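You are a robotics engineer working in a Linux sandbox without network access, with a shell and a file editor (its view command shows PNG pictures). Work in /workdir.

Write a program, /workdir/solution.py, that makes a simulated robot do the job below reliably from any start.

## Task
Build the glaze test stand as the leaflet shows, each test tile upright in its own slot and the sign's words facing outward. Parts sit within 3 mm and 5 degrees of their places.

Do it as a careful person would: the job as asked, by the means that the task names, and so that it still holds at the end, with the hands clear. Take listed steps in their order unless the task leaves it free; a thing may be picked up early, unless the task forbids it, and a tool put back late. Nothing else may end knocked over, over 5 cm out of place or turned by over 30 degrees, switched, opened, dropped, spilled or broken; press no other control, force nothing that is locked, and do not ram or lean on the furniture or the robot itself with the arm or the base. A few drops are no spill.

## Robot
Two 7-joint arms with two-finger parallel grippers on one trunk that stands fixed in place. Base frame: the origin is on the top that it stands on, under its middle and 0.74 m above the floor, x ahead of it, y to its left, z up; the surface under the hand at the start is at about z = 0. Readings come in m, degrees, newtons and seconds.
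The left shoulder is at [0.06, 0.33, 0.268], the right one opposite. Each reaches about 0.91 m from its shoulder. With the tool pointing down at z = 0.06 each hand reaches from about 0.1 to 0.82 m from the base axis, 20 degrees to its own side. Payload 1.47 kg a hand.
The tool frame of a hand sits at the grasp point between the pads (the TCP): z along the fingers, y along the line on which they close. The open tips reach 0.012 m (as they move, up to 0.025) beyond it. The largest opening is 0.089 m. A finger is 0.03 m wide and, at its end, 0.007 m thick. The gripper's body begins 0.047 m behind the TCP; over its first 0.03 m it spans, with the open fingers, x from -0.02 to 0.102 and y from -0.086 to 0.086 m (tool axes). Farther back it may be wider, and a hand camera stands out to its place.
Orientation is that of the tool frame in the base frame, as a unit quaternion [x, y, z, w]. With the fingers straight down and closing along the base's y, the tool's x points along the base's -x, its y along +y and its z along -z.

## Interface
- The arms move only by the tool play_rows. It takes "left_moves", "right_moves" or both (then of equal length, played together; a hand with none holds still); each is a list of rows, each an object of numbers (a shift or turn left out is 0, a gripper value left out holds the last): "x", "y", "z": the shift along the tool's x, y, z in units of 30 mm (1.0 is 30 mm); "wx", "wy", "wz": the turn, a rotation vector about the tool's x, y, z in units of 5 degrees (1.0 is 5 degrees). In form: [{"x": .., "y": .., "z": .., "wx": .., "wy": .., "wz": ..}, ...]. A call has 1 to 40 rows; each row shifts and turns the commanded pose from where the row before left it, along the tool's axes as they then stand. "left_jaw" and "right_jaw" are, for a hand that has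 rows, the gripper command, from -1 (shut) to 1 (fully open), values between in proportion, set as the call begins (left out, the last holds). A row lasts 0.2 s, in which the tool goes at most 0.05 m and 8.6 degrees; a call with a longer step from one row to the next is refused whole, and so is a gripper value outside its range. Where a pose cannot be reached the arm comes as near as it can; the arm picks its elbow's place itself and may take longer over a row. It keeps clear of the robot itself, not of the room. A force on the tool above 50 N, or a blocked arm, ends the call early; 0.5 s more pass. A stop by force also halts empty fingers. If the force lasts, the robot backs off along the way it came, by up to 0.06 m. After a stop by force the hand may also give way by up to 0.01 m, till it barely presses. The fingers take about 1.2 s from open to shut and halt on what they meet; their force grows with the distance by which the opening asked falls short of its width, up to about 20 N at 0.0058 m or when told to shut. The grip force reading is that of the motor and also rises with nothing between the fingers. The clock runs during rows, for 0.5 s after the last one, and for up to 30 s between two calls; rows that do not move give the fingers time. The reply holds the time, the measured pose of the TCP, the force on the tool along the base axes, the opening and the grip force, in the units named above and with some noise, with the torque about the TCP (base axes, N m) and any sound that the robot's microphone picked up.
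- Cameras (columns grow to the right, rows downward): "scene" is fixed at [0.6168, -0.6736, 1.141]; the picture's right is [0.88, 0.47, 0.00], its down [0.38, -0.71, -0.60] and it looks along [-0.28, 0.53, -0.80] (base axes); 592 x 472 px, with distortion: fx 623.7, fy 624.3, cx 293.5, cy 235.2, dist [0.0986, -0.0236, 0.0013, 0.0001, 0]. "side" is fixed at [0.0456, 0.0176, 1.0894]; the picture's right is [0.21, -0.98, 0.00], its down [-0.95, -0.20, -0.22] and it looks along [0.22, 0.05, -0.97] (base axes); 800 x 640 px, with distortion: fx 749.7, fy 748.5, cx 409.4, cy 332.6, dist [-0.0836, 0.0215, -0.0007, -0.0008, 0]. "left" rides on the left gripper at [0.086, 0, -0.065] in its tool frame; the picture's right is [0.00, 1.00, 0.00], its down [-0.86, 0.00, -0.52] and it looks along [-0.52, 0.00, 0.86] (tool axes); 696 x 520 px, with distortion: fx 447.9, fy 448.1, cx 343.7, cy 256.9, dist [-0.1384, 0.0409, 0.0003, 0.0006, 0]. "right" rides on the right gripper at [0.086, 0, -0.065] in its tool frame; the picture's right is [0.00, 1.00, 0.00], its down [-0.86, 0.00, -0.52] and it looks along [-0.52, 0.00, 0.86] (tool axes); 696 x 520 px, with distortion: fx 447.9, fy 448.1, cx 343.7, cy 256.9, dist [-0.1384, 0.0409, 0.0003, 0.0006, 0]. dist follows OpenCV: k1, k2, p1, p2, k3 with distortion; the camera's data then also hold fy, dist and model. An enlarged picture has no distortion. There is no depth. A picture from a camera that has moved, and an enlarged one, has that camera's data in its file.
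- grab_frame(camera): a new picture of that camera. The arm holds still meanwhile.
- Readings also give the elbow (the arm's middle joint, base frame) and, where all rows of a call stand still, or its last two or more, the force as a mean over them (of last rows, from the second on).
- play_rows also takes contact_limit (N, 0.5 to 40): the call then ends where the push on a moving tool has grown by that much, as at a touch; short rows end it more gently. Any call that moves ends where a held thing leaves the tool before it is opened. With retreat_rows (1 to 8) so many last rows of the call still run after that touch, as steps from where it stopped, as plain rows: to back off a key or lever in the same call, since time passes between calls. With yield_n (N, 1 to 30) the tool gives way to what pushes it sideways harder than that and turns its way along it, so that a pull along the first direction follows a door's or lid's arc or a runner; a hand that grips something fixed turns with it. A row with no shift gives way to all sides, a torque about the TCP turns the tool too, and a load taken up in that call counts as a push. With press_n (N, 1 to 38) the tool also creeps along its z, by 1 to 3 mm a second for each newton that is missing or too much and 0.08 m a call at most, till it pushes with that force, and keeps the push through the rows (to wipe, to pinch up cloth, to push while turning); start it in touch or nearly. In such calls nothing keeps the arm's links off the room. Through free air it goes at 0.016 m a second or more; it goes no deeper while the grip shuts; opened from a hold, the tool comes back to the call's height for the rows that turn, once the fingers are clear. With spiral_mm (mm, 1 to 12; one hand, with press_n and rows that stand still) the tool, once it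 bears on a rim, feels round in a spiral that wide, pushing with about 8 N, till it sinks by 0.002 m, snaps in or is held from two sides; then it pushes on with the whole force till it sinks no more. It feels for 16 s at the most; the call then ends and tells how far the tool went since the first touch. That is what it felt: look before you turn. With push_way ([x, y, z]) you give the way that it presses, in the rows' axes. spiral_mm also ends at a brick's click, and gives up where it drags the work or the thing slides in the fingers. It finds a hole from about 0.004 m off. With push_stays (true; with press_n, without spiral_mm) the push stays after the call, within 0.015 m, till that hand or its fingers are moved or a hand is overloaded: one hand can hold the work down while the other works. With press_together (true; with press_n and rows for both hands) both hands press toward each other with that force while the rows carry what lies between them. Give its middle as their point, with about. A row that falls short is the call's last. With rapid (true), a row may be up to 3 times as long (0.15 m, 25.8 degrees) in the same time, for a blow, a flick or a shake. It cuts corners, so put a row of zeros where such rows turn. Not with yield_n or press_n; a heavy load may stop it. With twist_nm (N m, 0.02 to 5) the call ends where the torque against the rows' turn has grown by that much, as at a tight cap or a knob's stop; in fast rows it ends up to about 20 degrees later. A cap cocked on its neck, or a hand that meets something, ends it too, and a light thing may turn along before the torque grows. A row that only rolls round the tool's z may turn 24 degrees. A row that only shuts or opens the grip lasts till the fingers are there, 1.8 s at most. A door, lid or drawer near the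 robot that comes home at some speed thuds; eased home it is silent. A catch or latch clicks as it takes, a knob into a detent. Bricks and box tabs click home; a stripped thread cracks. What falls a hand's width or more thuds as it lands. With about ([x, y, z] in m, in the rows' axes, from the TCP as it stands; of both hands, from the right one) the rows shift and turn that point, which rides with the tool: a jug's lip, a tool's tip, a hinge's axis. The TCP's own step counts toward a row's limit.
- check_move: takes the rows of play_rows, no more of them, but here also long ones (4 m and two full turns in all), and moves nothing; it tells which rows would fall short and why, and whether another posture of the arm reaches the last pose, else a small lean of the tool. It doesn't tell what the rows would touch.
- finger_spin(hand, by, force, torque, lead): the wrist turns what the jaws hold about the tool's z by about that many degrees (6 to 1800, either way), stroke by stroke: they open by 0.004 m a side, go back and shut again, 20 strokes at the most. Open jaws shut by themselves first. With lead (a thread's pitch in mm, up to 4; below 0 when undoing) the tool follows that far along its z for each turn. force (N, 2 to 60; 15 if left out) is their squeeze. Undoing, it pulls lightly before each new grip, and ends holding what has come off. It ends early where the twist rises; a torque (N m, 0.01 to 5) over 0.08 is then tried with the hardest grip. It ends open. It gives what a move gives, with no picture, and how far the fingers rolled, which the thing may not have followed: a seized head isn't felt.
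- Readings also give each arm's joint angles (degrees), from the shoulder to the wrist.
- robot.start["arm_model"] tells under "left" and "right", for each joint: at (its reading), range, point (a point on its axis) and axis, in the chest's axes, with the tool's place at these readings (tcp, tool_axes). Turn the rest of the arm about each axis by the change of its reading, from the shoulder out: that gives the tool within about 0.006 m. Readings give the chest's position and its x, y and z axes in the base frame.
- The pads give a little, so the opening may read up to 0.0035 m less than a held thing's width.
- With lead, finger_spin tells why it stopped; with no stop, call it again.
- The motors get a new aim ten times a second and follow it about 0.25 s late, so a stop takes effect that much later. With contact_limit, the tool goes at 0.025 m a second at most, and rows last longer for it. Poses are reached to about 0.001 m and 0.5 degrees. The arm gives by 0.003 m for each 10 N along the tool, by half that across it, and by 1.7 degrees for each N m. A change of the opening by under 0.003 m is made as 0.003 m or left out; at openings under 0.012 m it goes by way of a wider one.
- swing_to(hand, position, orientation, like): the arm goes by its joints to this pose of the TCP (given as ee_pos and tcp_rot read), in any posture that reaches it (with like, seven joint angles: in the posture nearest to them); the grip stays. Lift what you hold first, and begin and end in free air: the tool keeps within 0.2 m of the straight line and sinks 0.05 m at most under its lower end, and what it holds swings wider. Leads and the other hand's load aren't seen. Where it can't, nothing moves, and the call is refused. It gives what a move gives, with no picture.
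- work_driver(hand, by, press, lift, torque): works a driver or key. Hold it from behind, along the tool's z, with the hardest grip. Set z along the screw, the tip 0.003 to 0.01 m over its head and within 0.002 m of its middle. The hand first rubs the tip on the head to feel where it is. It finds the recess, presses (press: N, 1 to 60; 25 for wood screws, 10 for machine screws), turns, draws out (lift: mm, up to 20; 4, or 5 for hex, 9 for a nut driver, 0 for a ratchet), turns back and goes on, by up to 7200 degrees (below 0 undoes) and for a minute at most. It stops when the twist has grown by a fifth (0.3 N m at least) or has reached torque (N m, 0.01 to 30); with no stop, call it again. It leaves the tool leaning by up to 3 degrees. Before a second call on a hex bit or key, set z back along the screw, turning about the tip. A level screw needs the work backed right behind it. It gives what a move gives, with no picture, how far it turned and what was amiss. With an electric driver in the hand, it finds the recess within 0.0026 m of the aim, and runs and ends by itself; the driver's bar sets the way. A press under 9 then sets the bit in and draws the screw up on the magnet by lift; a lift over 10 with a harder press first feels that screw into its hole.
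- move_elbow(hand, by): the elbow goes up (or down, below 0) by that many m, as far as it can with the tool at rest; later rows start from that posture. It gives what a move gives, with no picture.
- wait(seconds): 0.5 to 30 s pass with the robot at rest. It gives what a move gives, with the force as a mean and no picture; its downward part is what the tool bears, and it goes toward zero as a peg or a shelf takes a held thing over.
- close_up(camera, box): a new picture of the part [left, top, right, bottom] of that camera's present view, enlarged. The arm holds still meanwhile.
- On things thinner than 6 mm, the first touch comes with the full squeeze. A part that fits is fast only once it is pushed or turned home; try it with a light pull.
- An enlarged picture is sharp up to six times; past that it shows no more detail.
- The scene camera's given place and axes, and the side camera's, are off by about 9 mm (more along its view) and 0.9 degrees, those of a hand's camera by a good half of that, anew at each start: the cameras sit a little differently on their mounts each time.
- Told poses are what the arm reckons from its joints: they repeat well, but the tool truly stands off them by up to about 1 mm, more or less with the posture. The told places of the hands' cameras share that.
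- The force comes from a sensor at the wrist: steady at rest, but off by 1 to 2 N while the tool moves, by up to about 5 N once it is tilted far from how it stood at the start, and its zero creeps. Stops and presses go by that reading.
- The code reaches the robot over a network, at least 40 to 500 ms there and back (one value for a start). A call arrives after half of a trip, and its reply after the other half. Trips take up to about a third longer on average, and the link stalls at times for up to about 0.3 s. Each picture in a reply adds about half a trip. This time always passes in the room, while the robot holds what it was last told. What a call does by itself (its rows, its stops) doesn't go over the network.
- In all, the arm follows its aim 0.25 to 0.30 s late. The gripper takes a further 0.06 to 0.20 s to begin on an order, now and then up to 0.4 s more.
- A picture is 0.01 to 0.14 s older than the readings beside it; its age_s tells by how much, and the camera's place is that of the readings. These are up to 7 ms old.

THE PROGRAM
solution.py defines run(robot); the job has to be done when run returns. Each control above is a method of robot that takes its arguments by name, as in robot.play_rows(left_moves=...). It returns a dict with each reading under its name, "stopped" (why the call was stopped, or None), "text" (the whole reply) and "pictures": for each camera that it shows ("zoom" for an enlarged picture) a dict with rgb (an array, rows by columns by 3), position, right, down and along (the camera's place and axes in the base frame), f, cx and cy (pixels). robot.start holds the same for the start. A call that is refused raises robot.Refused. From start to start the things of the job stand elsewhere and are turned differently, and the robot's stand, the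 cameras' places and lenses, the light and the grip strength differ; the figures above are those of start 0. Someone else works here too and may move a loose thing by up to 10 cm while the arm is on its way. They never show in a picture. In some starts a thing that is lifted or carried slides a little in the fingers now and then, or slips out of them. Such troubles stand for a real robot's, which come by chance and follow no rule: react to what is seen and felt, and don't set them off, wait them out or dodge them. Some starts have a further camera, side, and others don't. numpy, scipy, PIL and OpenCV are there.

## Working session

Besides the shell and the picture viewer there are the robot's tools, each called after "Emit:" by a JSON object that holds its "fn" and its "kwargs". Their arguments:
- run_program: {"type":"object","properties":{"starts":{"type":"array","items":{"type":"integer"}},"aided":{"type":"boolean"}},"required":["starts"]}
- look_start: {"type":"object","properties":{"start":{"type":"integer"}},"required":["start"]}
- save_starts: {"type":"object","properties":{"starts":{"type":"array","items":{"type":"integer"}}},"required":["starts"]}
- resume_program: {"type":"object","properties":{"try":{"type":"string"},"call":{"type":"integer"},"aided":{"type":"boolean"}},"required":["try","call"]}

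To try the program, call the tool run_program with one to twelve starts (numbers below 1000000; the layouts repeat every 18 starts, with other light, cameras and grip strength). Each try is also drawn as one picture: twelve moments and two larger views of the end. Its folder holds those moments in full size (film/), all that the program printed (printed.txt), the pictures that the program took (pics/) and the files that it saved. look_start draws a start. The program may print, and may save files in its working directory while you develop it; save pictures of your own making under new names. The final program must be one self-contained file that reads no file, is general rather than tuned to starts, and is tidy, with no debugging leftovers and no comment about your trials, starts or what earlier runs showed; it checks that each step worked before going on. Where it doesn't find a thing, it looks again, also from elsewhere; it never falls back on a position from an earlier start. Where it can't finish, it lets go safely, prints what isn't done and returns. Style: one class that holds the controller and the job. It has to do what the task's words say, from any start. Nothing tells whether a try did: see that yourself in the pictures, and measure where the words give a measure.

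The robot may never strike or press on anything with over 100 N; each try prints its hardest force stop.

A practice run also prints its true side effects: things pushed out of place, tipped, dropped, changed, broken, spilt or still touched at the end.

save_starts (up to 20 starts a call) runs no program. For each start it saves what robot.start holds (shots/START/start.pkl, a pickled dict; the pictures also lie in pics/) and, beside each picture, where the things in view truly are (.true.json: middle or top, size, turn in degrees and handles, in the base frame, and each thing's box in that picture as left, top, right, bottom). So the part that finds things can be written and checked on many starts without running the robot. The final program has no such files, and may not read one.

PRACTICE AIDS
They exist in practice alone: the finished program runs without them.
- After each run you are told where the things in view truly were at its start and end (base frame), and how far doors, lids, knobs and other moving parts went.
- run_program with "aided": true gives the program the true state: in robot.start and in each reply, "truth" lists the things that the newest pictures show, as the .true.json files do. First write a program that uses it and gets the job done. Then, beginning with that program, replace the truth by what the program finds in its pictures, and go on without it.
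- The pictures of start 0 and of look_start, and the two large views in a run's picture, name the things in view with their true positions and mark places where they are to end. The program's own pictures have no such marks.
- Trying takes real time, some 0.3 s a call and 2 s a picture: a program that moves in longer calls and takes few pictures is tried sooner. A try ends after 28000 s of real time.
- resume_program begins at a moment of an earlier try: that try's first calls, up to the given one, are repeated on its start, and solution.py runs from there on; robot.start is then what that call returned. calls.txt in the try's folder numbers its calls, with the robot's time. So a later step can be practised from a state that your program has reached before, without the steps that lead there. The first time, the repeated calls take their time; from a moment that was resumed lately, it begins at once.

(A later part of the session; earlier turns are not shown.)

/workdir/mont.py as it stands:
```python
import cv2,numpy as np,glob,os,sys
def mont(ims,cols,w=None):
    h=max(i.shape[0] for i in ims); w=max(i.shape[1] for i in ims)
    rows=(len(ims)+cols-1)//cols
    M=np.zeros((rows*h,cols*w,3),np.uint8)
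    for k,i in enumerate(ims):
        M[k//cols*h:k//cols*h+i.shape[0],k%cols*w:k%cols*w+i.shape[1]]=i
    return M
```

View /workdir/v/side0.png

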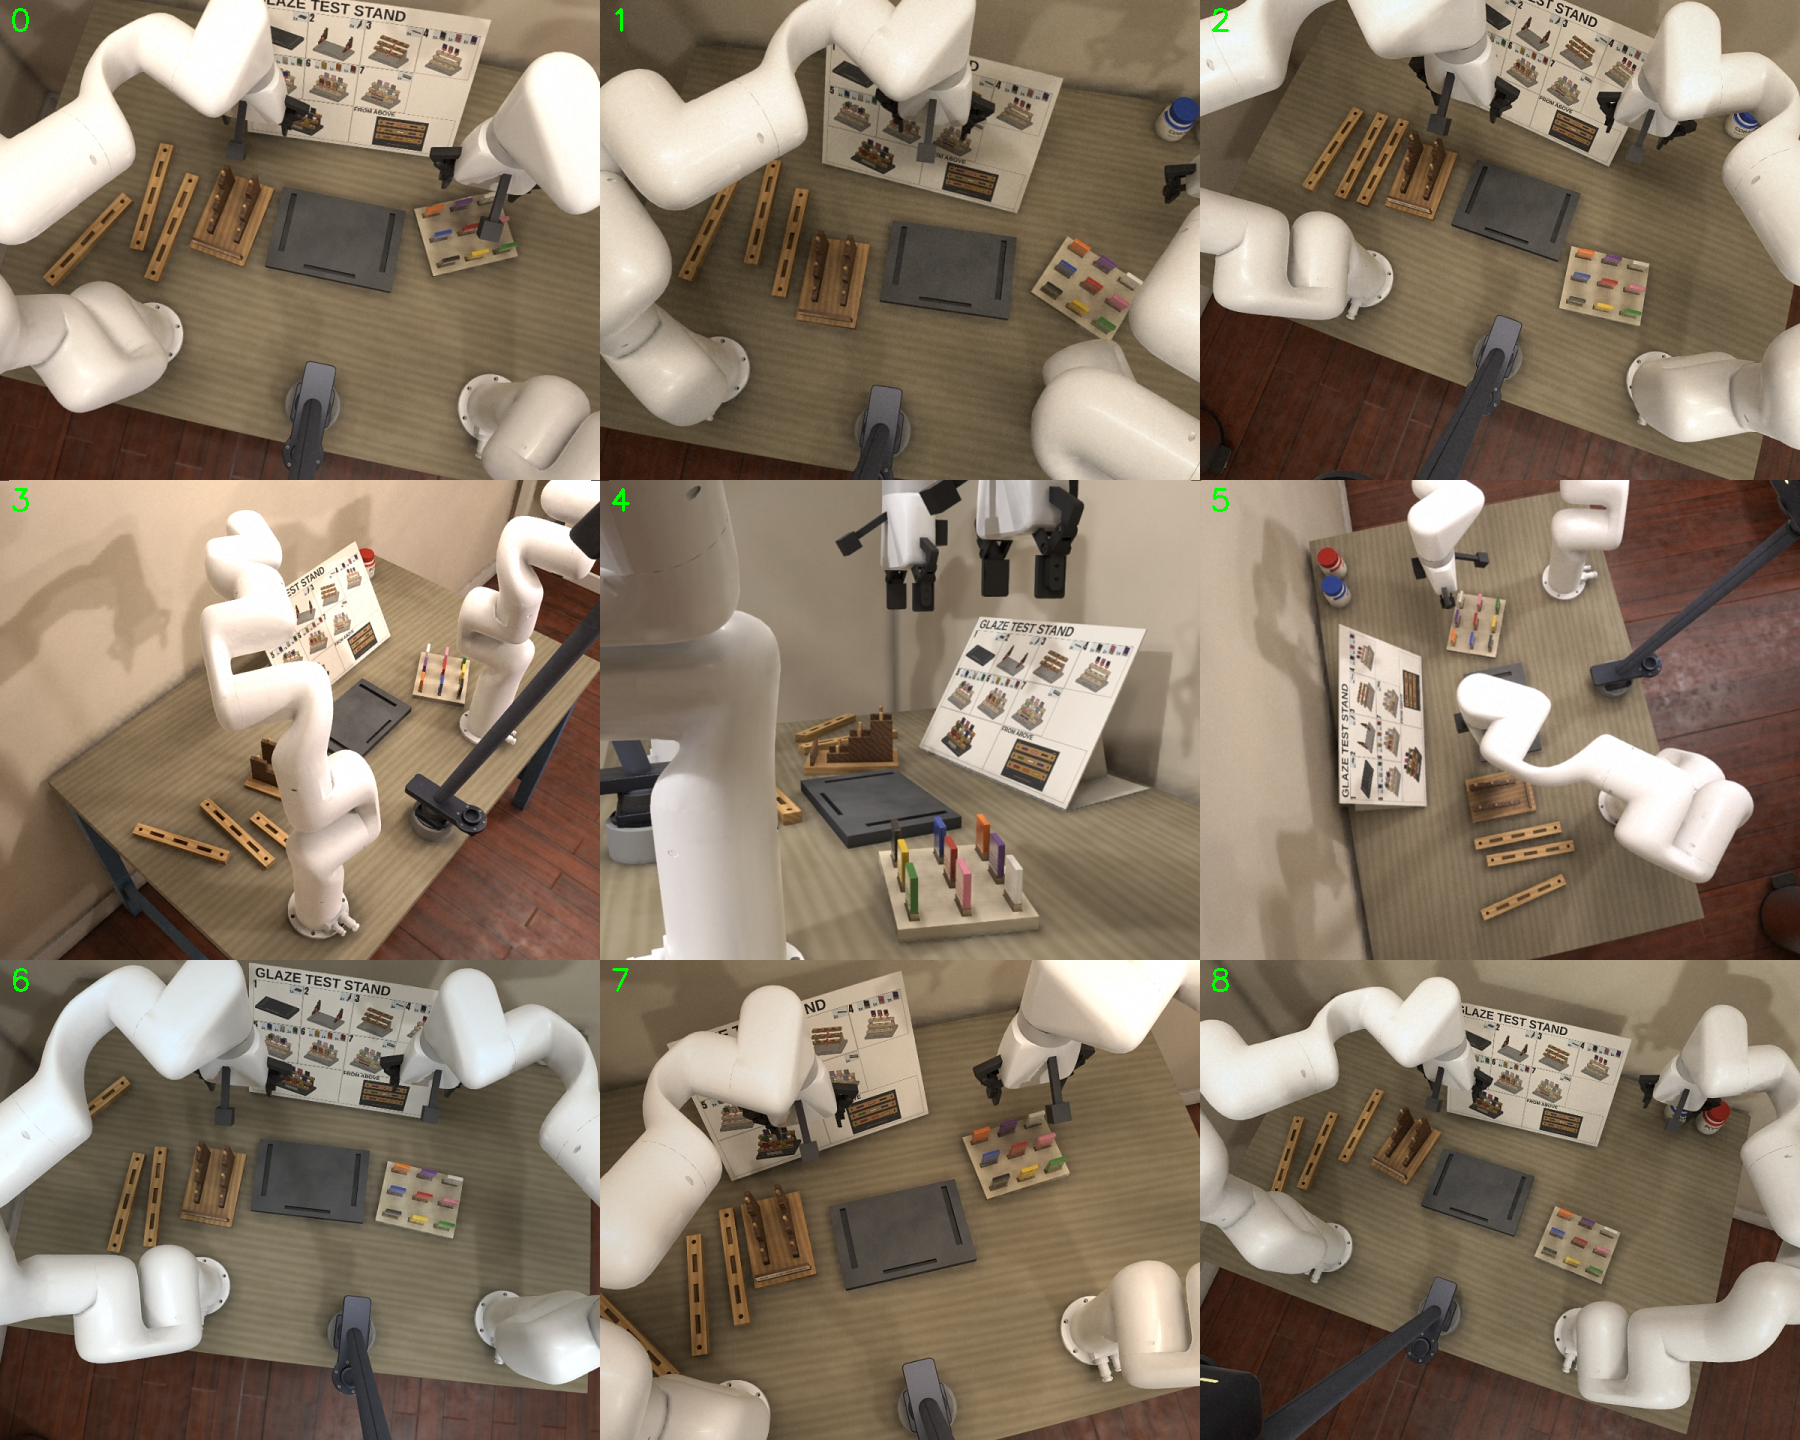

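```bash
cd /workdir; python3 -c "
import json,pickle,glob
seen={}
for s in range(18):
    for f in glob.glob(f'shots/{s}/pics/*.true.json'):
        d=json.load(open(f))
        for k in d:
            if k not in('time_s','things'): print(s,k,d[k])
        for t in d['things']:
            if t['name'] not in seen or t['name'] in ('slate plinth',):
                seen[t['name']]=1; print(s,t)
"
cat > solution.py <<'E'
import numpy as np, pickle
def run(robot):
    print(robot.start.get('truth'))
    r=robot.close_up(camera='side',box=[330,0,660,220])
    print(r['text'])
    print({k:v for k,v in r['pictures']['zoom'].items() if k!='rgb'}, r['pictures']['zoom']['rgb'].shape)
    r=robot.close_up(camera='right',box=[380,265,520,355])
    r=robot.close_up(camera='left',box=[220,250,360,355])
    r=robot.close_up(camera='left',box=[310,0,530,150])
    r=robot.close_up(camera='right',box=[150,10,400,250])
    r=robot.play_rows(left_moves=[{'z':-1.0}]*3)
    print(r['text']); print(r.keys(), r['pictures'].keys())
    r=robot.check_move(left_moves=[{'z':-1.0}]*3)
    print(r)
E
```

```text
0 {'name': 'stepped side', 'centre': [0.338, 0.257, 0.057], 'size': [0.01, 0.12, 0.101], 'yaw': -98.0, 'tilt': 0, 'foot_top_z': [0.006, 0.107], 'box': [275, 219, 313, 313]}
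0 {'name': 'title sign', 'centre': [0.249, 0.241, 0.024], 'size': [0.1, 0.006, 0.036], 'yaw': -98.0, 'tilt': 0, 'foot_top_z': [0.006, 0.042], 'box': [255, 315, 324, 347]}
0 {'name': 'slotted rail', 'centre': [0.277, 0.343, 0.009], 'size': [0.228, 0.028, 0.018], 'yaw': -6.0, 'tilt': 0, 'foot_top_z': [0.0, 0.018], 'box': [192, 230, 268, 377]}
0 {'name': 'red test tile', 'centre': [0.385, -0.23, 0.034], 'size': [0.034, 0.008, 0.055], 'yaw': -65.0, 'tilt': 0, 'foot_top_z': [0.006, 0.061], 'box': [609, 297, 638, 315]}
0 {'name': 'orange test tile', 'centre': [0.408, -0.155, 0.034], 'size': [0.034, 0.008, 0.055], 'yaw': -65.0, 'tilt': 0, 'foot_top_z': [0.006, 0.061], 'box': [562, 271, 593, 291]}
0 {'name': 'yellow test tile', 'centre': [0.338, -0.252, 0.034], 'size': [0.034, 0.008, 0.055], 'yaw': -65.0, 'tilt': 0, 'foot_top_z': [0.006, 0.061], 'box': [620, 331, 652, 349]}
0 {'name': 'green test tile', 'centre': [0.363, -0.305, 0.034], 'size': [0.034, 0.008, 0.055], 'yaw': -65.0, 'tilt': 0, 'foot_top_z': [0.006, 0.061], 'box': [656, 322, 690, 340]}
0 {'name': 'white test tile', 'centre': [0.457, -0.26, 0.034], 'size': [0.034, 0.008, 0.055], 'yaw': -65.0, 'tilt': 0, 'foot_top_z': [0.006, 0.061], 'box': [636, 256, 661, 275]}
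0 {'name': 'blue test tile', 'centre': [0.361, -0.177, 0.034], 'size': [0.034, 0.008, 0.055], 'yaw': -65.0, 'tilt': 0, 'foot_top_z': [0.006, 0.061], 'box': [572, 306, 603, 324]}
0 {'name': 'purple test tile', 'centre': [0.433, -0.208, 0.034], 'size': [0.034, 0.008, 0.055], 'yaw': -65.0, 'tilt': 0, 'foot_top_z': [0.006, 0.061], 'box': [599, 263, 631, 283]}
0 {'name': 'pink test tile', 'centre': [0.41, -0.282, 0.034], 'size': [0.034, 0.008, 0.055], 'yaw': -65.0, 'tilt': 0, 'foot_top_z': [0.006, 0.061], 'box': [665, 288, 679, 298]}
0 {'name': 'black test tile', 'centre': [0.314, -0.199, 0.034], 'size': [0.034, 0.008, 0.055], 'yaw': -65.0, 'tilt': 0, 'foot_top_z': [0.006, 0.061], 'box': [581, 340, 614, 358]}
0 {'name': 'parts block', 'centre': [0.319, 0.231, 0.008], 'size': [0.116, 0.17, 0.015], 'yaw': -98.0, 'tilt': 0, 'foot_top_z': [0.0, 0.015], 'box': [251, 229, 366, 357]}
1 {'name': 'leaflet', 'centre': [0.581, -0.007, 0.133], 'size': [0.42, 0.193, 0.265], 'yaw': -97.0, 'tilt': 0, 'foot_top_z': [0.0, 0.265], 'box': [296, 58, 619, 284]}
4 {'name': 'slate plinth', 'centre': [0.32, 0.02, 0.009], 'size': [0.25, 0.166, 0.018], 'yaw': -90.0, 'tilt': 0, 'foot_top_z': [0.0, 0.018], 'box': [267, 384, 482, 491]}
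4 {'name': 'slate plinth', 'centre': [0.32, 0.02, 0.009], 'size': [0.25, 0.166, 0.018], 'yaw': -90.0, 'tilt': 0, 'foot_top_z': [0.0, 0.018], 'box': [261, 183, 330, 246]}
4 {'name': 'slate plinth', 'centre': [0.32, 0.02, 0.009], 'size': [0.25, 0.166, 0.018], 'yaw': -90.0, 'tilt': 0, 'foot_top_z': [0.0, 0.018], 'box': [511, -18, 706, 143]}
4 {'name': 'slate plinth', 'centre': [0.32, 0.02, 0.009], 'size': [0.25, 0.166, 0.018], 'yaw': -90.0, 'tilt': 0, 'foot_top_z': [0.0, 0.018], 'box': [138, -19, 503, 138]}
5 {'name': 'tile setter', 'centre': [0.337, -0.243, 0.008], 'size': [0.176, 0.14, 0.015], 'yaw': -112.0, 'tilt': 0, 'foot_top_z': [0.0, 0.015], 'box': [328, 151, 408, 238]}
8 {'name': 'cobalt glaze jar', 'centre': [0.71, -0.42, 0.043], 'size': [0.066, 0.066, 0.085], 'yaw': -72.0, 'tilt': 0, 'foot_top_z': [0.0, 0.085], 'box': [619, 192, 650, 218]}
17 {'name': 'slate plinth', 'centre': [0.32, -0.08, 0.009], 'size': [0.25, 0.166, 0.018], 'yaw': -90.0, 'tilt': 0, 'foot_top_z': [0.0, 0.018], 'box': [391, 365, 455, 409]}
17 {'name': 'slate plinth', 'centre': [0.32, -0.08, 0.009], 'size': [0.25, 0.166, 0.018], 'yaw': -90.0, 'tilt': 0, 'foot_top_z': [0.0, 0.018], 'box': [266, 233, 358, 321]}
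17 {'name': 'slate plinth', 'centre': [0.32, -0.08, 0.009], 'size': [0.25, 0.166, 0.018], 'yaw': -90.0, 'tilt': 0, 'foot_top_z': [0.0, 0.018]}
17 {'name': 'slate plinth', 'centre': [0.32, -0.08, 0.009], 'size': [0.25, 0.166, 0.018], 'yaw': -90.0, 'tilt': 0, 'foot_top_z': [0.0, 0.018], 'box': [15, -22, 342, 135]}
```

Emit:
{"fn": "run_program", "kwargs": {"starts": [0], "aided": true}}

```text
start 0: the program ran to its end; ended at 2 s after 7 calls; force stops 0; side effects: none; picture: runs/002_start0/film.png
truly, at the start (base frame, m): stepped side middle [0.338, 0.257, 0.057], turned -98.0 degrees; stepped side middle [0.33, 0.201, 0.057], turned -98.0 degrees; title sign middle [0.249, 0.241, 0.024], turned -98.0 degrees; slotted rail middle [0.277, 0.343, 0.009], turned -6.0 degrees; red test tile middle [0.385, -0.23, 0.034], turned -65.0 degrees; orange test tile middle [0.408, -0.155, 0.034], turned -65.0 degrees; yellow test tile middle [0.338, -0.252, 0.034], turned -65.0 degrees; slotted rail middle [0.33, 0.4, 0.009], turned 0.0 degrees; green test tile middle [0.363, -0.305, 0.034], turned -65.0 degrees; white test tile middle [0.457, -0.26, 0.034], turned -65.0 degrees; blue test tile middle [0.361, -0.177, 0.034], turned -65.0 degrees; slotted rail middle [0.217, 0.502, 0.009], turned -28.0 degrees; purple test tile middle [0.433, -0.208, 0.034], turned -65.0 degrees; pink test tile middle [0.41, -0.282, 0.034], turned -65.0 degrees; black test tile middle [0.314, -0.199, 0.034], turned -65.0 degrees; parts block middle [0.319, 0.231, 0.008], turned -98.0 degrees
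truly, at the end (base frame, m): stepped side middle [0.338, 0.257, 0.057], turned -98.0 degrees; stepped side middle [0.33, 0.201, 0.057], turned -98.0 degrees; title sign middle [0.249, 0.241, 0.024], turned -98.0 degrees; slotted rail middle [0.277, 0.343, 0.009], turned -6.0 degrees; red test tile middle [0.385, -0.23, 0.034], turned -65.0 degrees; orange test tile middle [0.408, -0.155, 0.034], turned -65.0 degrees; yellow test tile middle [0.338, -0.252, 0.034], turned -65.0 degrees; slotted rail middle [0.33, 0.4, 0.009], turned 0.0 degrees; green test tile middle [0.363, -0.305, 0.034], turned -65.0 degrees; white test tile middle [0.457, -0.26, 0.034], turned -65.0 degrees; blue test tile middle [0.361, -0.177, 0.034], turned -65.0 degrees; slotted rail middle [0.217, 0.502, 0.009], turned -28.0 degrees; purple test tile middle [0.433, -0.208, 0.034], turned -65.0 degrees; pink test tile middle [0.41, -0.282, 0.034], turned -65.0 degrees; black test tile middle [0.314, -0.199, 0.034], turned -65.0 degrees; tile setter middle [0.385, -0.23, 0.008], turned -65.0 degrees
hest position', 'chest axes', 'truth', 'pictures']) dict_keys([])
{'stopped': None, 'text': 'every row is in reach', 'every row is in reach': '', 'truth': [{'name': 'stepped side', 'centre': [0.338, 0.257, 0.057], 'size': [0.01, 0.12, 0.101], 'yaw': -98.0, 'tilt': 0, 'foot_top_z': [0.006, 0.107]}, {'name': 'stepped side', 'centre': [0.33, 0.201, 0.057], 'size': [0.01, 0.12, 0.101], 'yaw': -98.0, 'tilt': 0, 'foot_top_z': [0.006, 0.107]}, {'name': 'title sign', 'centre': [0.249, 0.241, 0.024], 'size': [0.1, 0.006, 0.036], 'yaw': -98.0, 'tilt': 0, 'foot_top_z': [0.006, 0.042]}, {'name': 'slotted rail', 'centre': [0.277, 0.343, 0.009], 'size': [0.228, 0.028, 0.018], 'yaw': -6.0, 'tilt': 0, 'foot_top_z':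 [0.0, 0.018]}, {'name': 'red test tile', 'centre': [0.385, -0.23, 0.034], 'size': [0.034, 0.008, 0.055], 'yaw': -65.0, 'tilt': 0, 'foot_top_z': [0.006, 0.061]}, {'name': 'orange test tile', 'centre': [0.408, -0.155, 0.034], 'size': [0.034, 0.008, 0.055], 'yaw': -65.0, 'tilt': 0, 'foot_top_z': [0.006, 0.061]}, {'name': 'yellow test tile', 'centre': [0.338, -0.252, 0.034], 'size': [0.034, 0.008, 0.055], 'yaw': -65.0, 'tilt': 0, 'foot_top_z': [0.006, 0.061]}, {'name': 'slotted rail', 'centre': [0.33, 0.4, 0.009], 'size': [0.228, 0.028, 0.018], 'yaw': 0.0, 'tilt': 0, 'foot_top_z': [0.0, 0.018]}, {'name': 'green test tile', 'centre': [0.363, -0.305, 0.034], 'size': [0.034, 0.008, 0.055], 'yaw': -65.0, 'tilt': 0, 'foot_top_z': [0.006, 0.061]}, {'name': 'white test tile', 'centre': [0.457, -0.26, 0.034], 'size': [0.034, 0.008, 0.055], 'yaw': -65.0, 'tilt': 0, 'foot_top_z': [0.006, 0.061]}, {'name': 'blue test tile', 'centre': [0.361, -0.177, 0.034], 'size': [0.034, 0.008, 0.055], 'yaw': -65.0, 'tilt': 0, 'foot_top_z': [0.006, 0.061]}, {'name': 'slotted rail', 'centre': [0.217, 0.502, 0.009], 'size': [0.228, 0.028, 0.018], 'yaw': -28.0, 'tilt': 0, 'foot_top_z': [0.0, 0.018]}, {'name': 'purple test tile', 'centre': [0.433, -0.208, 0.034], 'size': [0.034, 0.008, 0.055], 'yaw': -65.0, 'tilt': 0, 'foot_top_z': [0.006, 0.061]}, {'name': 'pink test tile', 'centre': [0.41, -0.282, 0.034], 'size': [0.034, 0.008, 0.055], 'yaw': -65.0, 'tilt': 0, 'foot_top_z': [0.006, 0.061]}, {'name': 'black test tile', 'centre': [0.314, -0.199, 0.034], 'size': [0.034, 0.008, 0.055], 'yaw': -65.0, 'tilt': 0, 'foot_top_z': [0.006, 0.061]}, {'name': 'tile setter', 'centre': [0.385, -0.23, 0.008], 'size': [0.176, 0.14, 0.015], 'yaw': -65.0, 'tilt': 0, 'foot_top_z': [0.0, 0.015]}], 'pictures': {}}
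```

```bash
cd /workdir; ls -R runs | head -60; cat runs/002_start0/calls.txt; cat runs/002_start0/printed.txt | cut -c1-600 | sed -n 2,50p
```

```text
runs:
002_start0

runs/002_start0:
calls.txt
film
film.png
pics
printed.txt
solution.py

runs/002_start0/film:
00_0s.png
01_0s.png
02_0s.png
03_0s.png
04_0s.png
05_0s.png
06_2s.png
07_2s.png
08_2s.png
09_2s.png
10_2s.png
11_2s.png

runs/002_start0/pics:
000_left.json
000_left.png
000_right.json
000_right.png
000_scene.json
000_scene.png
000_side.json
000_side.png
001_zoom.json
001_zoom.png
002_zoom.json
002_zoom.png
003_zoom.json
003_zoom.png
004_zoom.json
004_zoom.png
005_zoom.json
005_zoom.png
1 0.1 s close_up
2 0.3 s close_up
3 0.4 s close_up
4 0.6 s close_up
5 0.7 s close_up
6 2.0 s play_rows
7 2.1 s check_move
2.37 times; it has an f, cx and cy of its own
{'position': array([0.0456, 0.0176, 1.0894]), 'right': array([ 0.2083, -0.9781,  0.    ]), 'down': array([-0.953 , -0.203 , -0.2248]), 'along': array([ 0.2198,  0.0468, -0.9744]), 'f': 1775.6, 'cx': 190.8, 'cy': 821.9, 'age_s': 0.11} (640, 800, 3)
time_s: 2.0
left_ee_pos: [0.425, 0.1826, 0.3462]
left_tcp_rot: [0.001, 1.0, -0.001, 0.001]
left_force: [0.0, -0.3, -0.2]
left_torque: [0.04, 0.01, 0.01]
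left_opening: 0.0887
left_finger_force: 0.1
left_joint angles: [38.5, -17.1, -13.9, 114.5, -4.1, 82.0, -154.3]
left_elbow: [0.039, 0.3628, 0.5631]
right_ee_pos: [0.3554, -0.1644, 0.342]
right_tcp_rot: [0.0, 1.0, 0.0, 0.0]
right_force: [0.0, 0.0, 0.1]
right_torque: [0.0, 0.0, 0.0]
right_opening: 0.0887
right_finger_force: 0.0
right_joint angles: [62.9, -30.7, -25.0, 123.6, -12.5, 84.9, -137.8]
right_elbow: [0.03, -0.4369, 0.544]
left joints allow a turn about the tool's z of: [20.0, -340.0]
chest position: [-0.0001, -0.0002, 0.2678]
chest axes: [[1.0, 0.0, 0.0], [0.0, 1.0, 0.0], [0.0, 0.0, 1.0]]
dict_keys(['stopped', 'text', 'time_s', 'left_ee_pos', 'left_tcp_rot', 'left_force', 'left_torque', 'left_opening', 'left_finger_force', 'left_joint angles', 'left_elbow', 'right_ee_pos', 'right_tcp_rot', 'right_force', 'right_torque', 'right_opening', 'right_finger_force', 'right_joint angles', 'right_elbow', "left joints allow a turn about the tool's z of", 'chest position', 'chest axes', 'truth', 'pictures']) dict_keys([])
{'stopped': None, 'text': 'every row is in reach', 'every row is in reach': '', 'truth': [{'name': 'stepped side', 'centre': [0.338, 0.257, 0.057], 'size': [0.01, 0.12, 0.101], 'yaw': -98.0, 'tilt': 0, 'foot_top_z': [0.006, 0.107]}, {'name': 'stepped side', 'centre': [0.33, 0.201, 0.057], 'size': [0.01, 0.12, 0.101], 'yaw': -98.0, 'tilt': 0, 'foot_top_z': [0.006, 0.107]}, {'name': 'title sign', 'centre': [0.249, 0.241, 0.024], 'size': [0.1, 0.006, 0.036], 'yaw': -98.0, 'tilt': 0, 'foot_top_z': [0.006, 0.042]}, {'name': 'slotted rail', 'centre': [0.277, 0.343, 0.009], 'size': [0.228, 0.028, 0.0
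```

View /workdir/runs/002_start0/film.png

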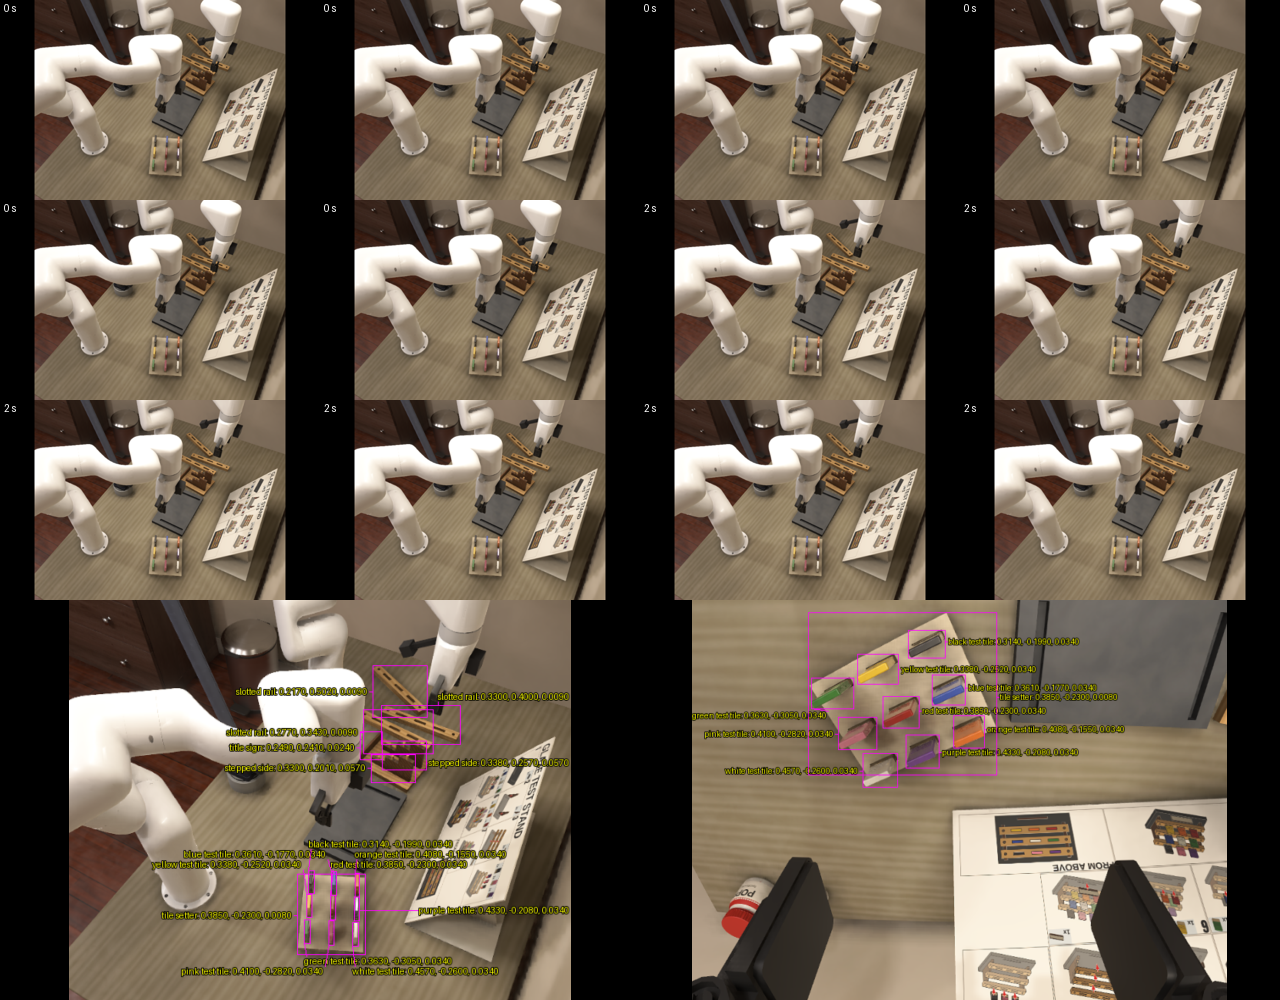

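```bash
cd /workdir; python3 -c "
from mont import *
ims=[cv2.imread(f'runs/002_start0/pics/00{k}_zoom.png') for k in (1,2,3,4)]
ims[1]=ims[1][::-1,::-1];ims[2]=ims[2][::-1,::-1]
cv2.imwrite('v/a.png',mont(ims,2))"
```

```text
(no output)
```

View /workdir/v/a.png

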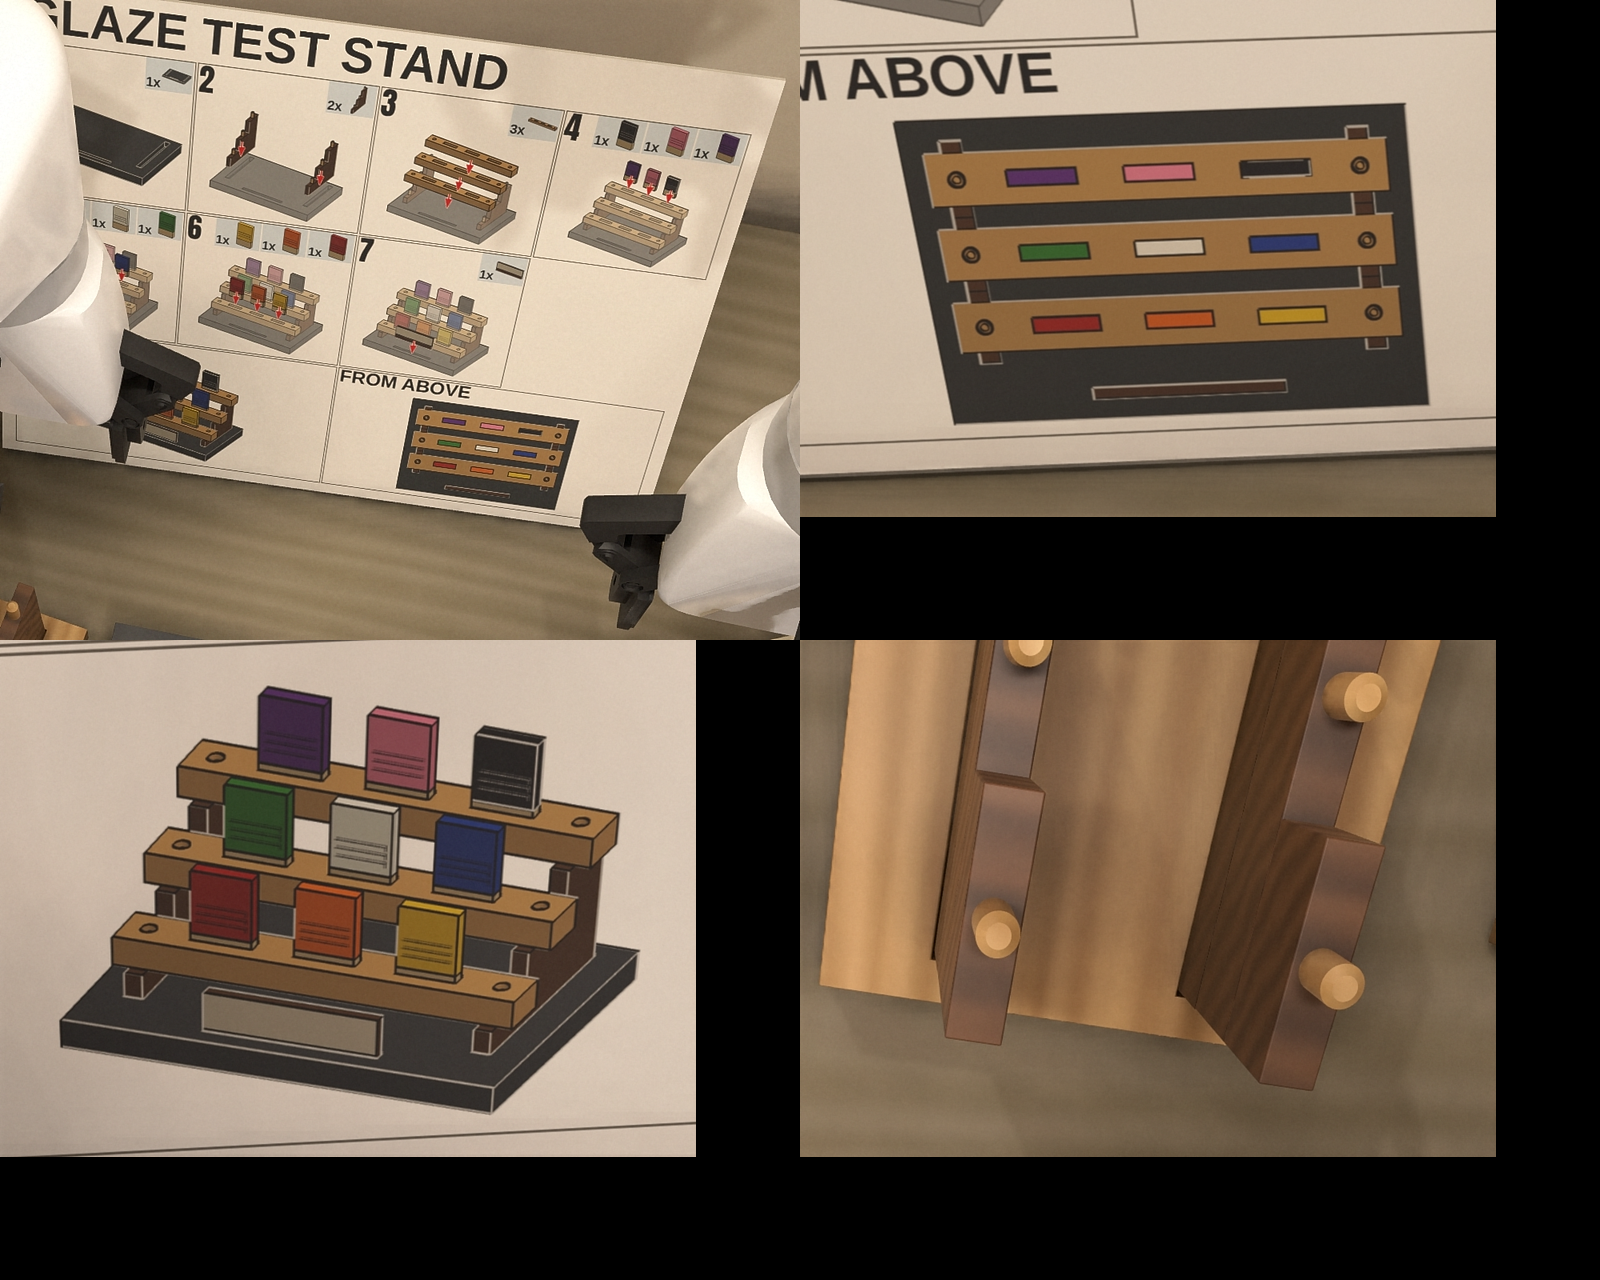

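```bash
cd /workdir; python3 -c "
import json,pickle,glob,numpy as np
from scipy.spatial.transform import Rotation as Ro
sizes={}
for s in range(18):
    st=pickle.load(open(f'shots/{s}/start.pkl','rb'))
    for f in glob.glob(f'shots/{s}/pics/*.true.json'):
        for t in json.load(open(f))['things']:
            sizes.setdefault(t['name'],set()).add((tuple(t['size']),tuple(t['foot_top_z']),t['tilt']))
    o=[]
    for h in('left','right'):
        p=st['pictures'][h]; R=Ro.from_quat(st[h+'_tcp_rot']).as_matrix()
        o.append((p['rgb'].shape[:2],p['f'],p['fy'],p['cx'],p['cy'],p['dist'][:2].tolist(),(R.T@(p['position']-st[h+'_ee_pos'])*1000).round(1).tolist(),(R.T@p['along']).round(3).tolist()))
    print(s,o[0],o[1][1],o[1][-2:])
for k,v in sizes.items(): print(k,v)
"
python3 -c "
from mont import *
ims=[]
for s in range(18):
    i=cv2.imread(f'shots/{s}/pics/000_left.png')[::-1,::-1].copy(); i=cv2.resize(i,None,fx=0.55,fy=0.55,interpolation=cv2.INTER_AREA); cv2.putText(i,str(s),(10,30),0,1,(0,255,0),2); ims.append(i)
cv2.imwrite('v/a.png',mont(ims,5))"
```

```text
0 ((520, 696), 447.9, 448.1, 343.7, 256.9, [-0.1384, 0.0409], [86.6, 0.4, -64.9], [-0.518, -0.002, 0.856]) 447.9 ([87.0, -0.4, -64.8], [-0.517, -0.001, 0.856])
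1 ((520, 696), 447.9, 448.1, 343.7, 256.9, [-0.1384, 0.0409], [86.9, -0.2, -65.1], [-0.518, 0.0, 0.856]) 447.9 ([86.4, -0.7, -65.0], [-0.517, 0.001, 0.856])
2 ((520, 696), 447.9, 448.1, 343.7, 256.9, [-0.1384, 0.0409], [85.9, 0.5, -65.1], [-0.518, -0.001, 0.855]) 447.9 ([86.7, 0.6, -65.0], [-0.517, -0.001, 0.856])
3 ((520, 696), 447.9, 448.1, 343.7, 256.9, [-0.1384, 0.0409], [86.6, -0.1, -65.1], [-0.517, -0.001, 0.856]) 447.9 ([85.9, -0.6, -64.8], [-0.517, 0.001, 0.856])
4 ((520, 696), 447.9, 448.1, 343.7, 256.9, [-0.1384, 0.0409], [86.0, 0.2, -64.8], [-0.519, -0.0, 0.855]) 447.9 ([86.8, 0.7, -64.9], [-0.518, -0.001, 0.855])
5 ((520, 696), 447.9, 448.1, 343.7, 256.9, [-0.1384, 0.0409], [86.1, 0.4, -64.7], [-0.517, -0.001, 0.856]) 447.9 ([86.8, 0.4, -65.0], [-0.517, -0.001, 0.856])
6 ((520, 696), 447.9, 448.1, 343.7, 256.9, [-0.1384, 0.0409], [86.6, -0.4, -65.0], [-0.516, -0.001, 0.856]) 447.9 ([85.7, -0.1, -64.5], [-0.516, -0.002, 0.856])
7 ((520, 696), 447.9, 448.1, 343.7, 256.9, [-0.1384, 0.0409], [86.7, 0.3, -65.0], [-0.516, 0.001, 0.856]) 447.9 ([86.6, -0.4, -65.2], [-0.516, 0.0, 0.857])
8 ((520, 696), 447.9, 448.1, 343.7, 256.9, [-0.1384, 0.0409], [86.6, -0.1, -65.0], [-0.516, -0.001, 0.856]) 447.9 ([86.0, -0.5, -64.9], [-0.517, -0.0, 0.856])
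9 ((520, 696), 447.9, 448.1, 343.7, 256.9, [-0.1384, 0.0409], [86.5, -0.1, -65.2], [-0.517, 0.001, 0.856]) 447.9 ([85.9, -0.4, -64.8], [-0.517, 0.001, 0.856])
10 ((520, 696), 447.9, 448.1, 343.7, 256.9, [-0.1384, 0.0409], [86.2, -0.2, -64.9], [-0.517, 0.001, 0.856]) 447.9 ([85.7, -0.1, -64.6], [-0.518, 0.001, 0.856])
11 ((520, 696), 447.9, 448.1, 343.7, 256.9, [-0.1384, 0.0409], [86.6, 0.3, -64.8], [-0.517, 0.0, 0.856]) 447.9 ([86.6, -0.6, -64.9], [-0.516, 0.0, 0.857])
12 ((520, 696), 447.9, 448.1, 343.7, 256.9, [-0.1384, 0.0409], [86.0, -0.8, -65.2], [-0.516, 0.0, 0.857]) 447.9 ([85.5, 0.2, -65.0], [-0.517, 0.0, 0.856])
13 ((520, 696), 447.9, 448.1, 343.7, 256.9, [-0.1384, 0.0409], [85.9, -0.0, -64.9], [-0.516, 0.001, 0.856]) 447.9 ([86.2, 0.3, -65.0], [-0.516, 0.001, 0.857])
14 ((520, 696), 447.9, 448.1, 343.7, 256.9, [-0.1384, 0.0409], [86.9, -0.2, -64.4], [-0.517, -0.002, 0.856]) 447.9 ([86.2, 0.6, -64.7], [-0.517, -0.002, 0.856])
15 ((520, 696), 447.9, 448.1, 343.7, 256.9, [-0.1384, 0.0409], [85.8, -0.1, -64.8], [-0.517, -0.001, 0.856]) 447.9 ([86.4, 0.7, -65.0], [-0.517, -0.001, 0.856])
16 ((520, 696), 447.9, 448.1, 343.7, 256.9, [-0.1384, 0.0409], [86.7, 0.6, -65.1], [-0.516, -0.0, 0.856]) 447.9 ([87.0, -0.1, -65.2], [-0.516, 0.0, 0.857])
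17 ((520, 696), 447.9, 448.1, 343.7, 256.9, [-0.1384, 0.0409], [86.0, -0.3, -65.2], [-0.518, -0.0, 0.856]) 447.9 ([85.9, 0.4, -65.1], [-0.517, -0.001, 0.856])
stepped side {((0.01, 0.12, 0.101), (0.006, 0.107), 0)}
title sign {((0.1, 0.006, 0.036), (0.006, 0.042), 0)}
slotted rail {((0.228, 0.028, 0.018), (0.0, 0.018), 0)}
red test tile {((0.034, 0.008, 0.055), (0.006, 0.061), 0)}
orange test tile {((0.034, 0.008, 0.055), (0.006, 0.061), 0)}
yellow test tile {((0.034, 0.008, 0.055), (0.006, 0.061), 0)}
green test tile {((0.034, 0.008, 0.055), (0.006, 0.061), 0)}
white test tile {((0.034, 0.008, 0.055), (0.006, 0.061), 0)}
blue test tile {((0.034, 0.008, 0.055), (0.006, 0.061), 0)}
purple test tile {((0.034, 0.008, 0.055), (0.006, 0.061), 0)}
pink test tile {((0.034, 0.008, 0.055), (0.006, 0.061), 0)}
black test tile {((0.034, 0.008, 0.055), (0.006, 0.061), 0)}
parts block {((0.116, 0.17, 0.015), (0.0, 0.015), 0)}
leaflet {((0.42, 0.193, 0.265), (0.0, 0.265), 0)}
slate plinth {((0.25, 0.166, 0.018), (0.0, 0.018), 0)}
tile setter {((0.176, 0.14, 0.015), (0.0, 0.015), 0)}
cobalt glaze jar {((0.066, 0.066, 0.085), (0.0, 0.085), 0)}
```

View /workdir/v/a.png

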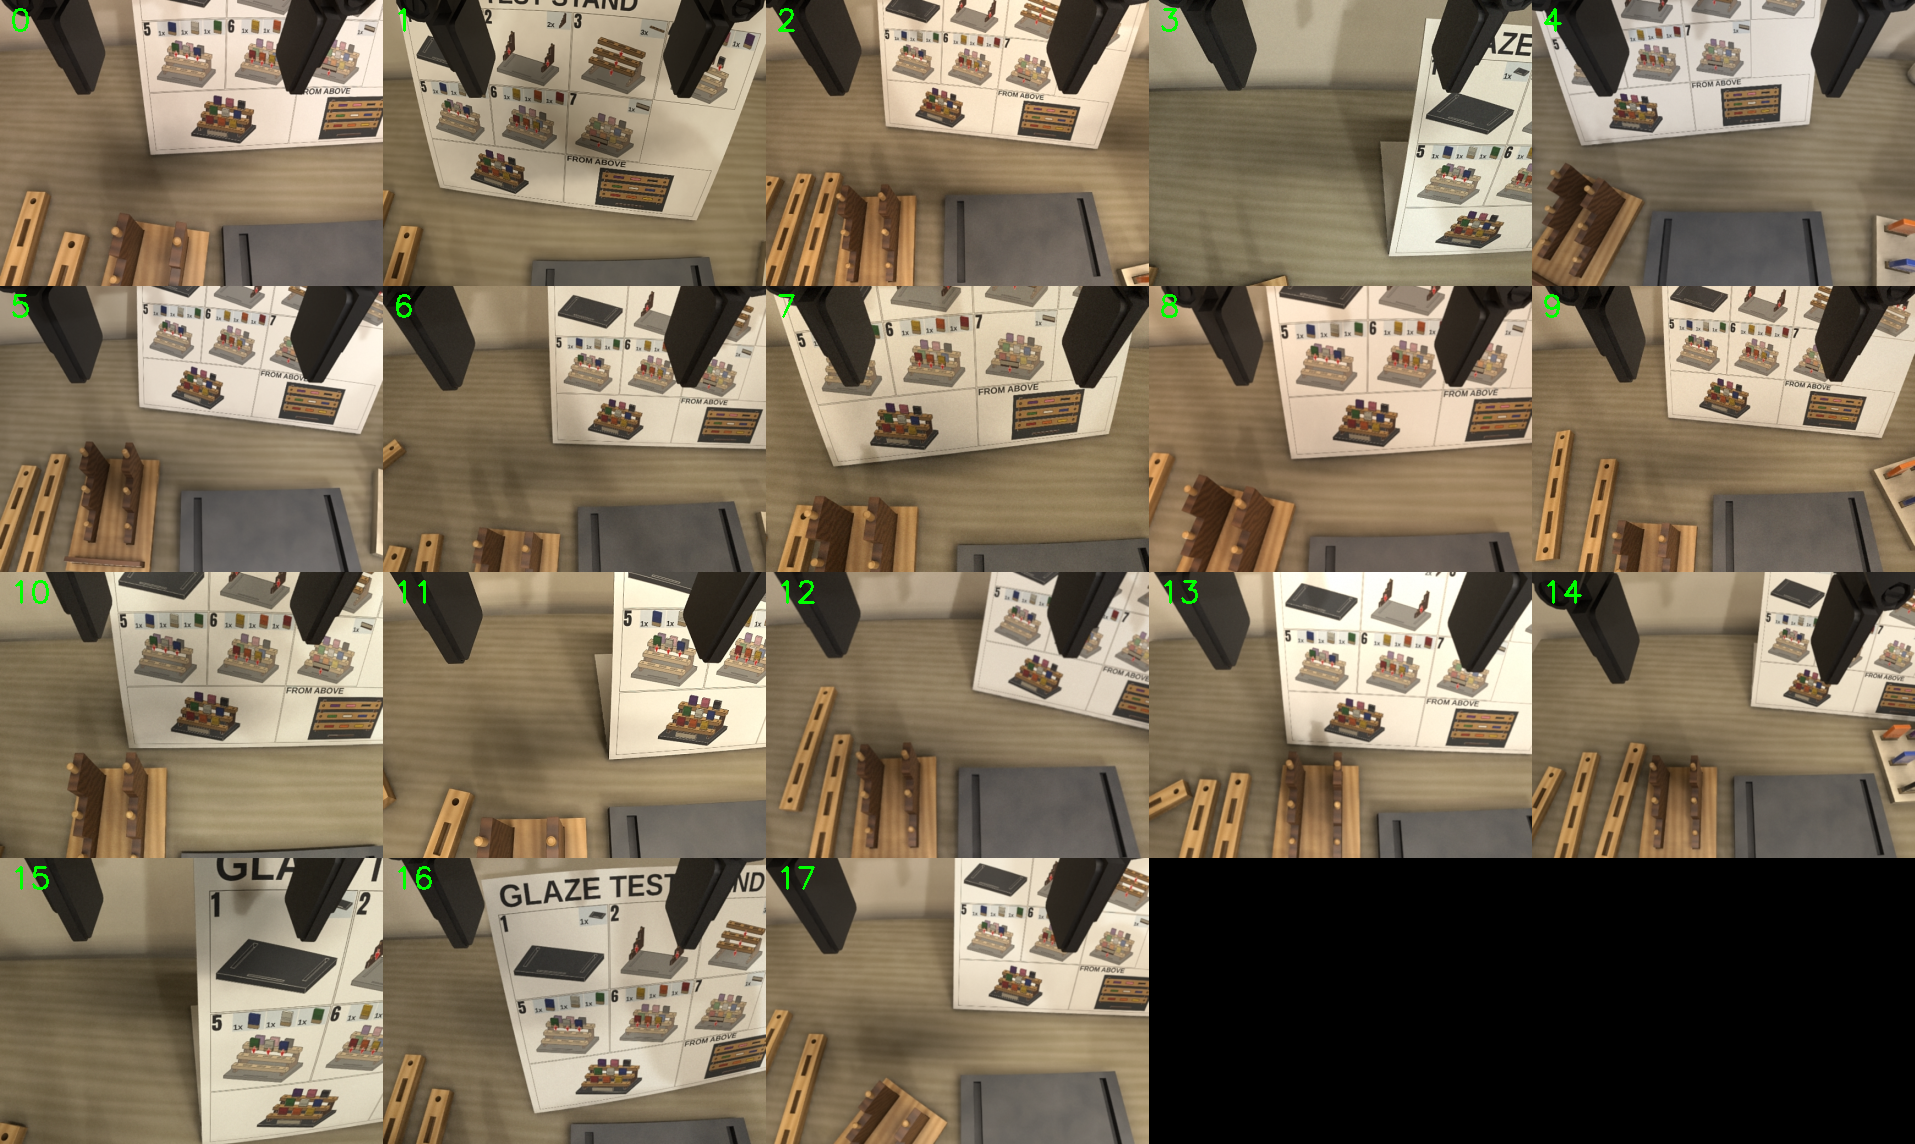

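```bash
cd /workdir; cat > solution.py <<'E'
import numpy as np, pickle, cv2
from scipy.spatial.transform import Rotation as Ro
DOWN=np.diag([-1.,1,-1])
def Rz(d): return Ro.from_euler('z',d,degrees=True).as_matrix()
def Ry(d): return Ro.from_euler('y',d,degrees=True).as_matrix()
def Rx(d): return Ro.from_euler('x',d,degrees=True).as_matrix()
class C:
    def __init__(s,robot):
        s.r=robot; s.st=robot.start; s.log=[]
    def pose(s,h): return np.array(s.st[h+'_ee_pos']),Ro.from_quat(s.st[h+'_tcp_rot']).as_matrix()
    def go(s,h,p,R,jaw=None):
        p0,R0=s.pose(h); p=np.array(p,float)
        rv=Ro.from_matrix(R0.T@R).as_rotvec()
        n=int(max(1,np.ceil(np.linalg.norm(p-p0)/0.035),np.ceil(np.degrees(np.linalg.norm(rv))/7)))
        rows=[]; Rk=R0
        for k in range(n):
            d=Rk.T@(p-p0)/n/0.03; w=np.degrees(rv)/n/5
            rows.append(dict(x=d[0],y=d[1],z=d[2],wx=w[0],wy=w[1],wz=w[2])); Rk=Rk@Ro.from_rotvec(rv/n).as_matrix()
        rows=[{k:float(v) for k,v in r.items()} for r in rows]+[{}]*2
        kw={h+'_moves':rows}
        if jaw is not None: kw[h+'_jaw']=jaw
        s.st=s.r.play_rows(**kw)
        p1,R1=s.pose(h)
        print(h,p.round(4),((p1-p)*1000).round(1),np.degrees(Ro.from_matrix(R.T@R1).as_rotvec()).round(2),s.st['stopped'],s.st[h+'_joint angles'],s.st[h+'_opening'],s.st['time_s'])
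    def pic(s,h,tag,box=None):
        r=s.r.grab_frame(camera=h) if box is None else s.r.close_up(camera=h,box=box)
        p=r['pictures'][h if box is None else 'zoom']
        s.log.append(dict(tag=tag,hand=h,pic=p,st={k:v for k,v in s.st.items() if k not in('pictures','truth')},keys=list(r.keys())))
        if h in('left','right'):
            q,R=s.pose(h); print('  cam',(R.T@(p['position']-q)*1000).round(2),(R.T@p['along']).round(4),(R.T@p['right']).round(4))
    def view(s,h,tag,tgt,dist,yaw,tilt=0):
        R=Rz(yaw)@Ry(tilt)@DOWN
        cam=np.array(tgt)-dist*R@np.array([-.517,0,.856])
        s.go(h,cam-R@np.array([.086,0,-.065]),R)
        s.pic(h,tag,[0,0,696,520])
def run(robot):
    c=C(robot)
    c.pic('left','start'); print(c.log[-1]['keys'])
    c.go('right',[0.3,-0.4,0.3],DOWN)
    pl=[0.33,0.0,0.018]
    for yaw,d,t in[(0,.36,0),(0,.33,20),(-45,.33,20),(-90,.36,20),(-135,.33,20),(-180,.33,20),(-90,.36,5)]:
        c.view('left','plinth',pl,d,yaw,t)
    for yaw,d,t in[(-90,.30,10),(-150,.3,10),(-40,.3,10),(0,.3,10)]:
        c.view('left','block',[0.315,0.231,0.04],d,yaw,t)
    for yaw,d,t in[(0,.3,20),(-90,.25,20),(-90,.25,0)]:
        c.view('left','rail',[0.30,0.37,0.018],d,yaw,t)
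    c.go('left',[0.33,0.4,0.3],DOWN)
    for yaw,d,t in[(0,.28,20),(25,.26,0),(115,.28,10),(190,.28,10)]:
        c.view('right','setter',[0.385,-0.23,0.03],d,yaw,t)
    c.go('right',[0.3,-0.3,0.3],Rz(90)@DOWN)
    for yaw,d,t in[(90,.36,20),(45,.33,20),(0,.33,20)]:
        c.view('right','plinth',pl,d,yaw,t)
    pickle.dump(c.log,open('log.pkl','wb'))
E
```

```text
(no output)
```

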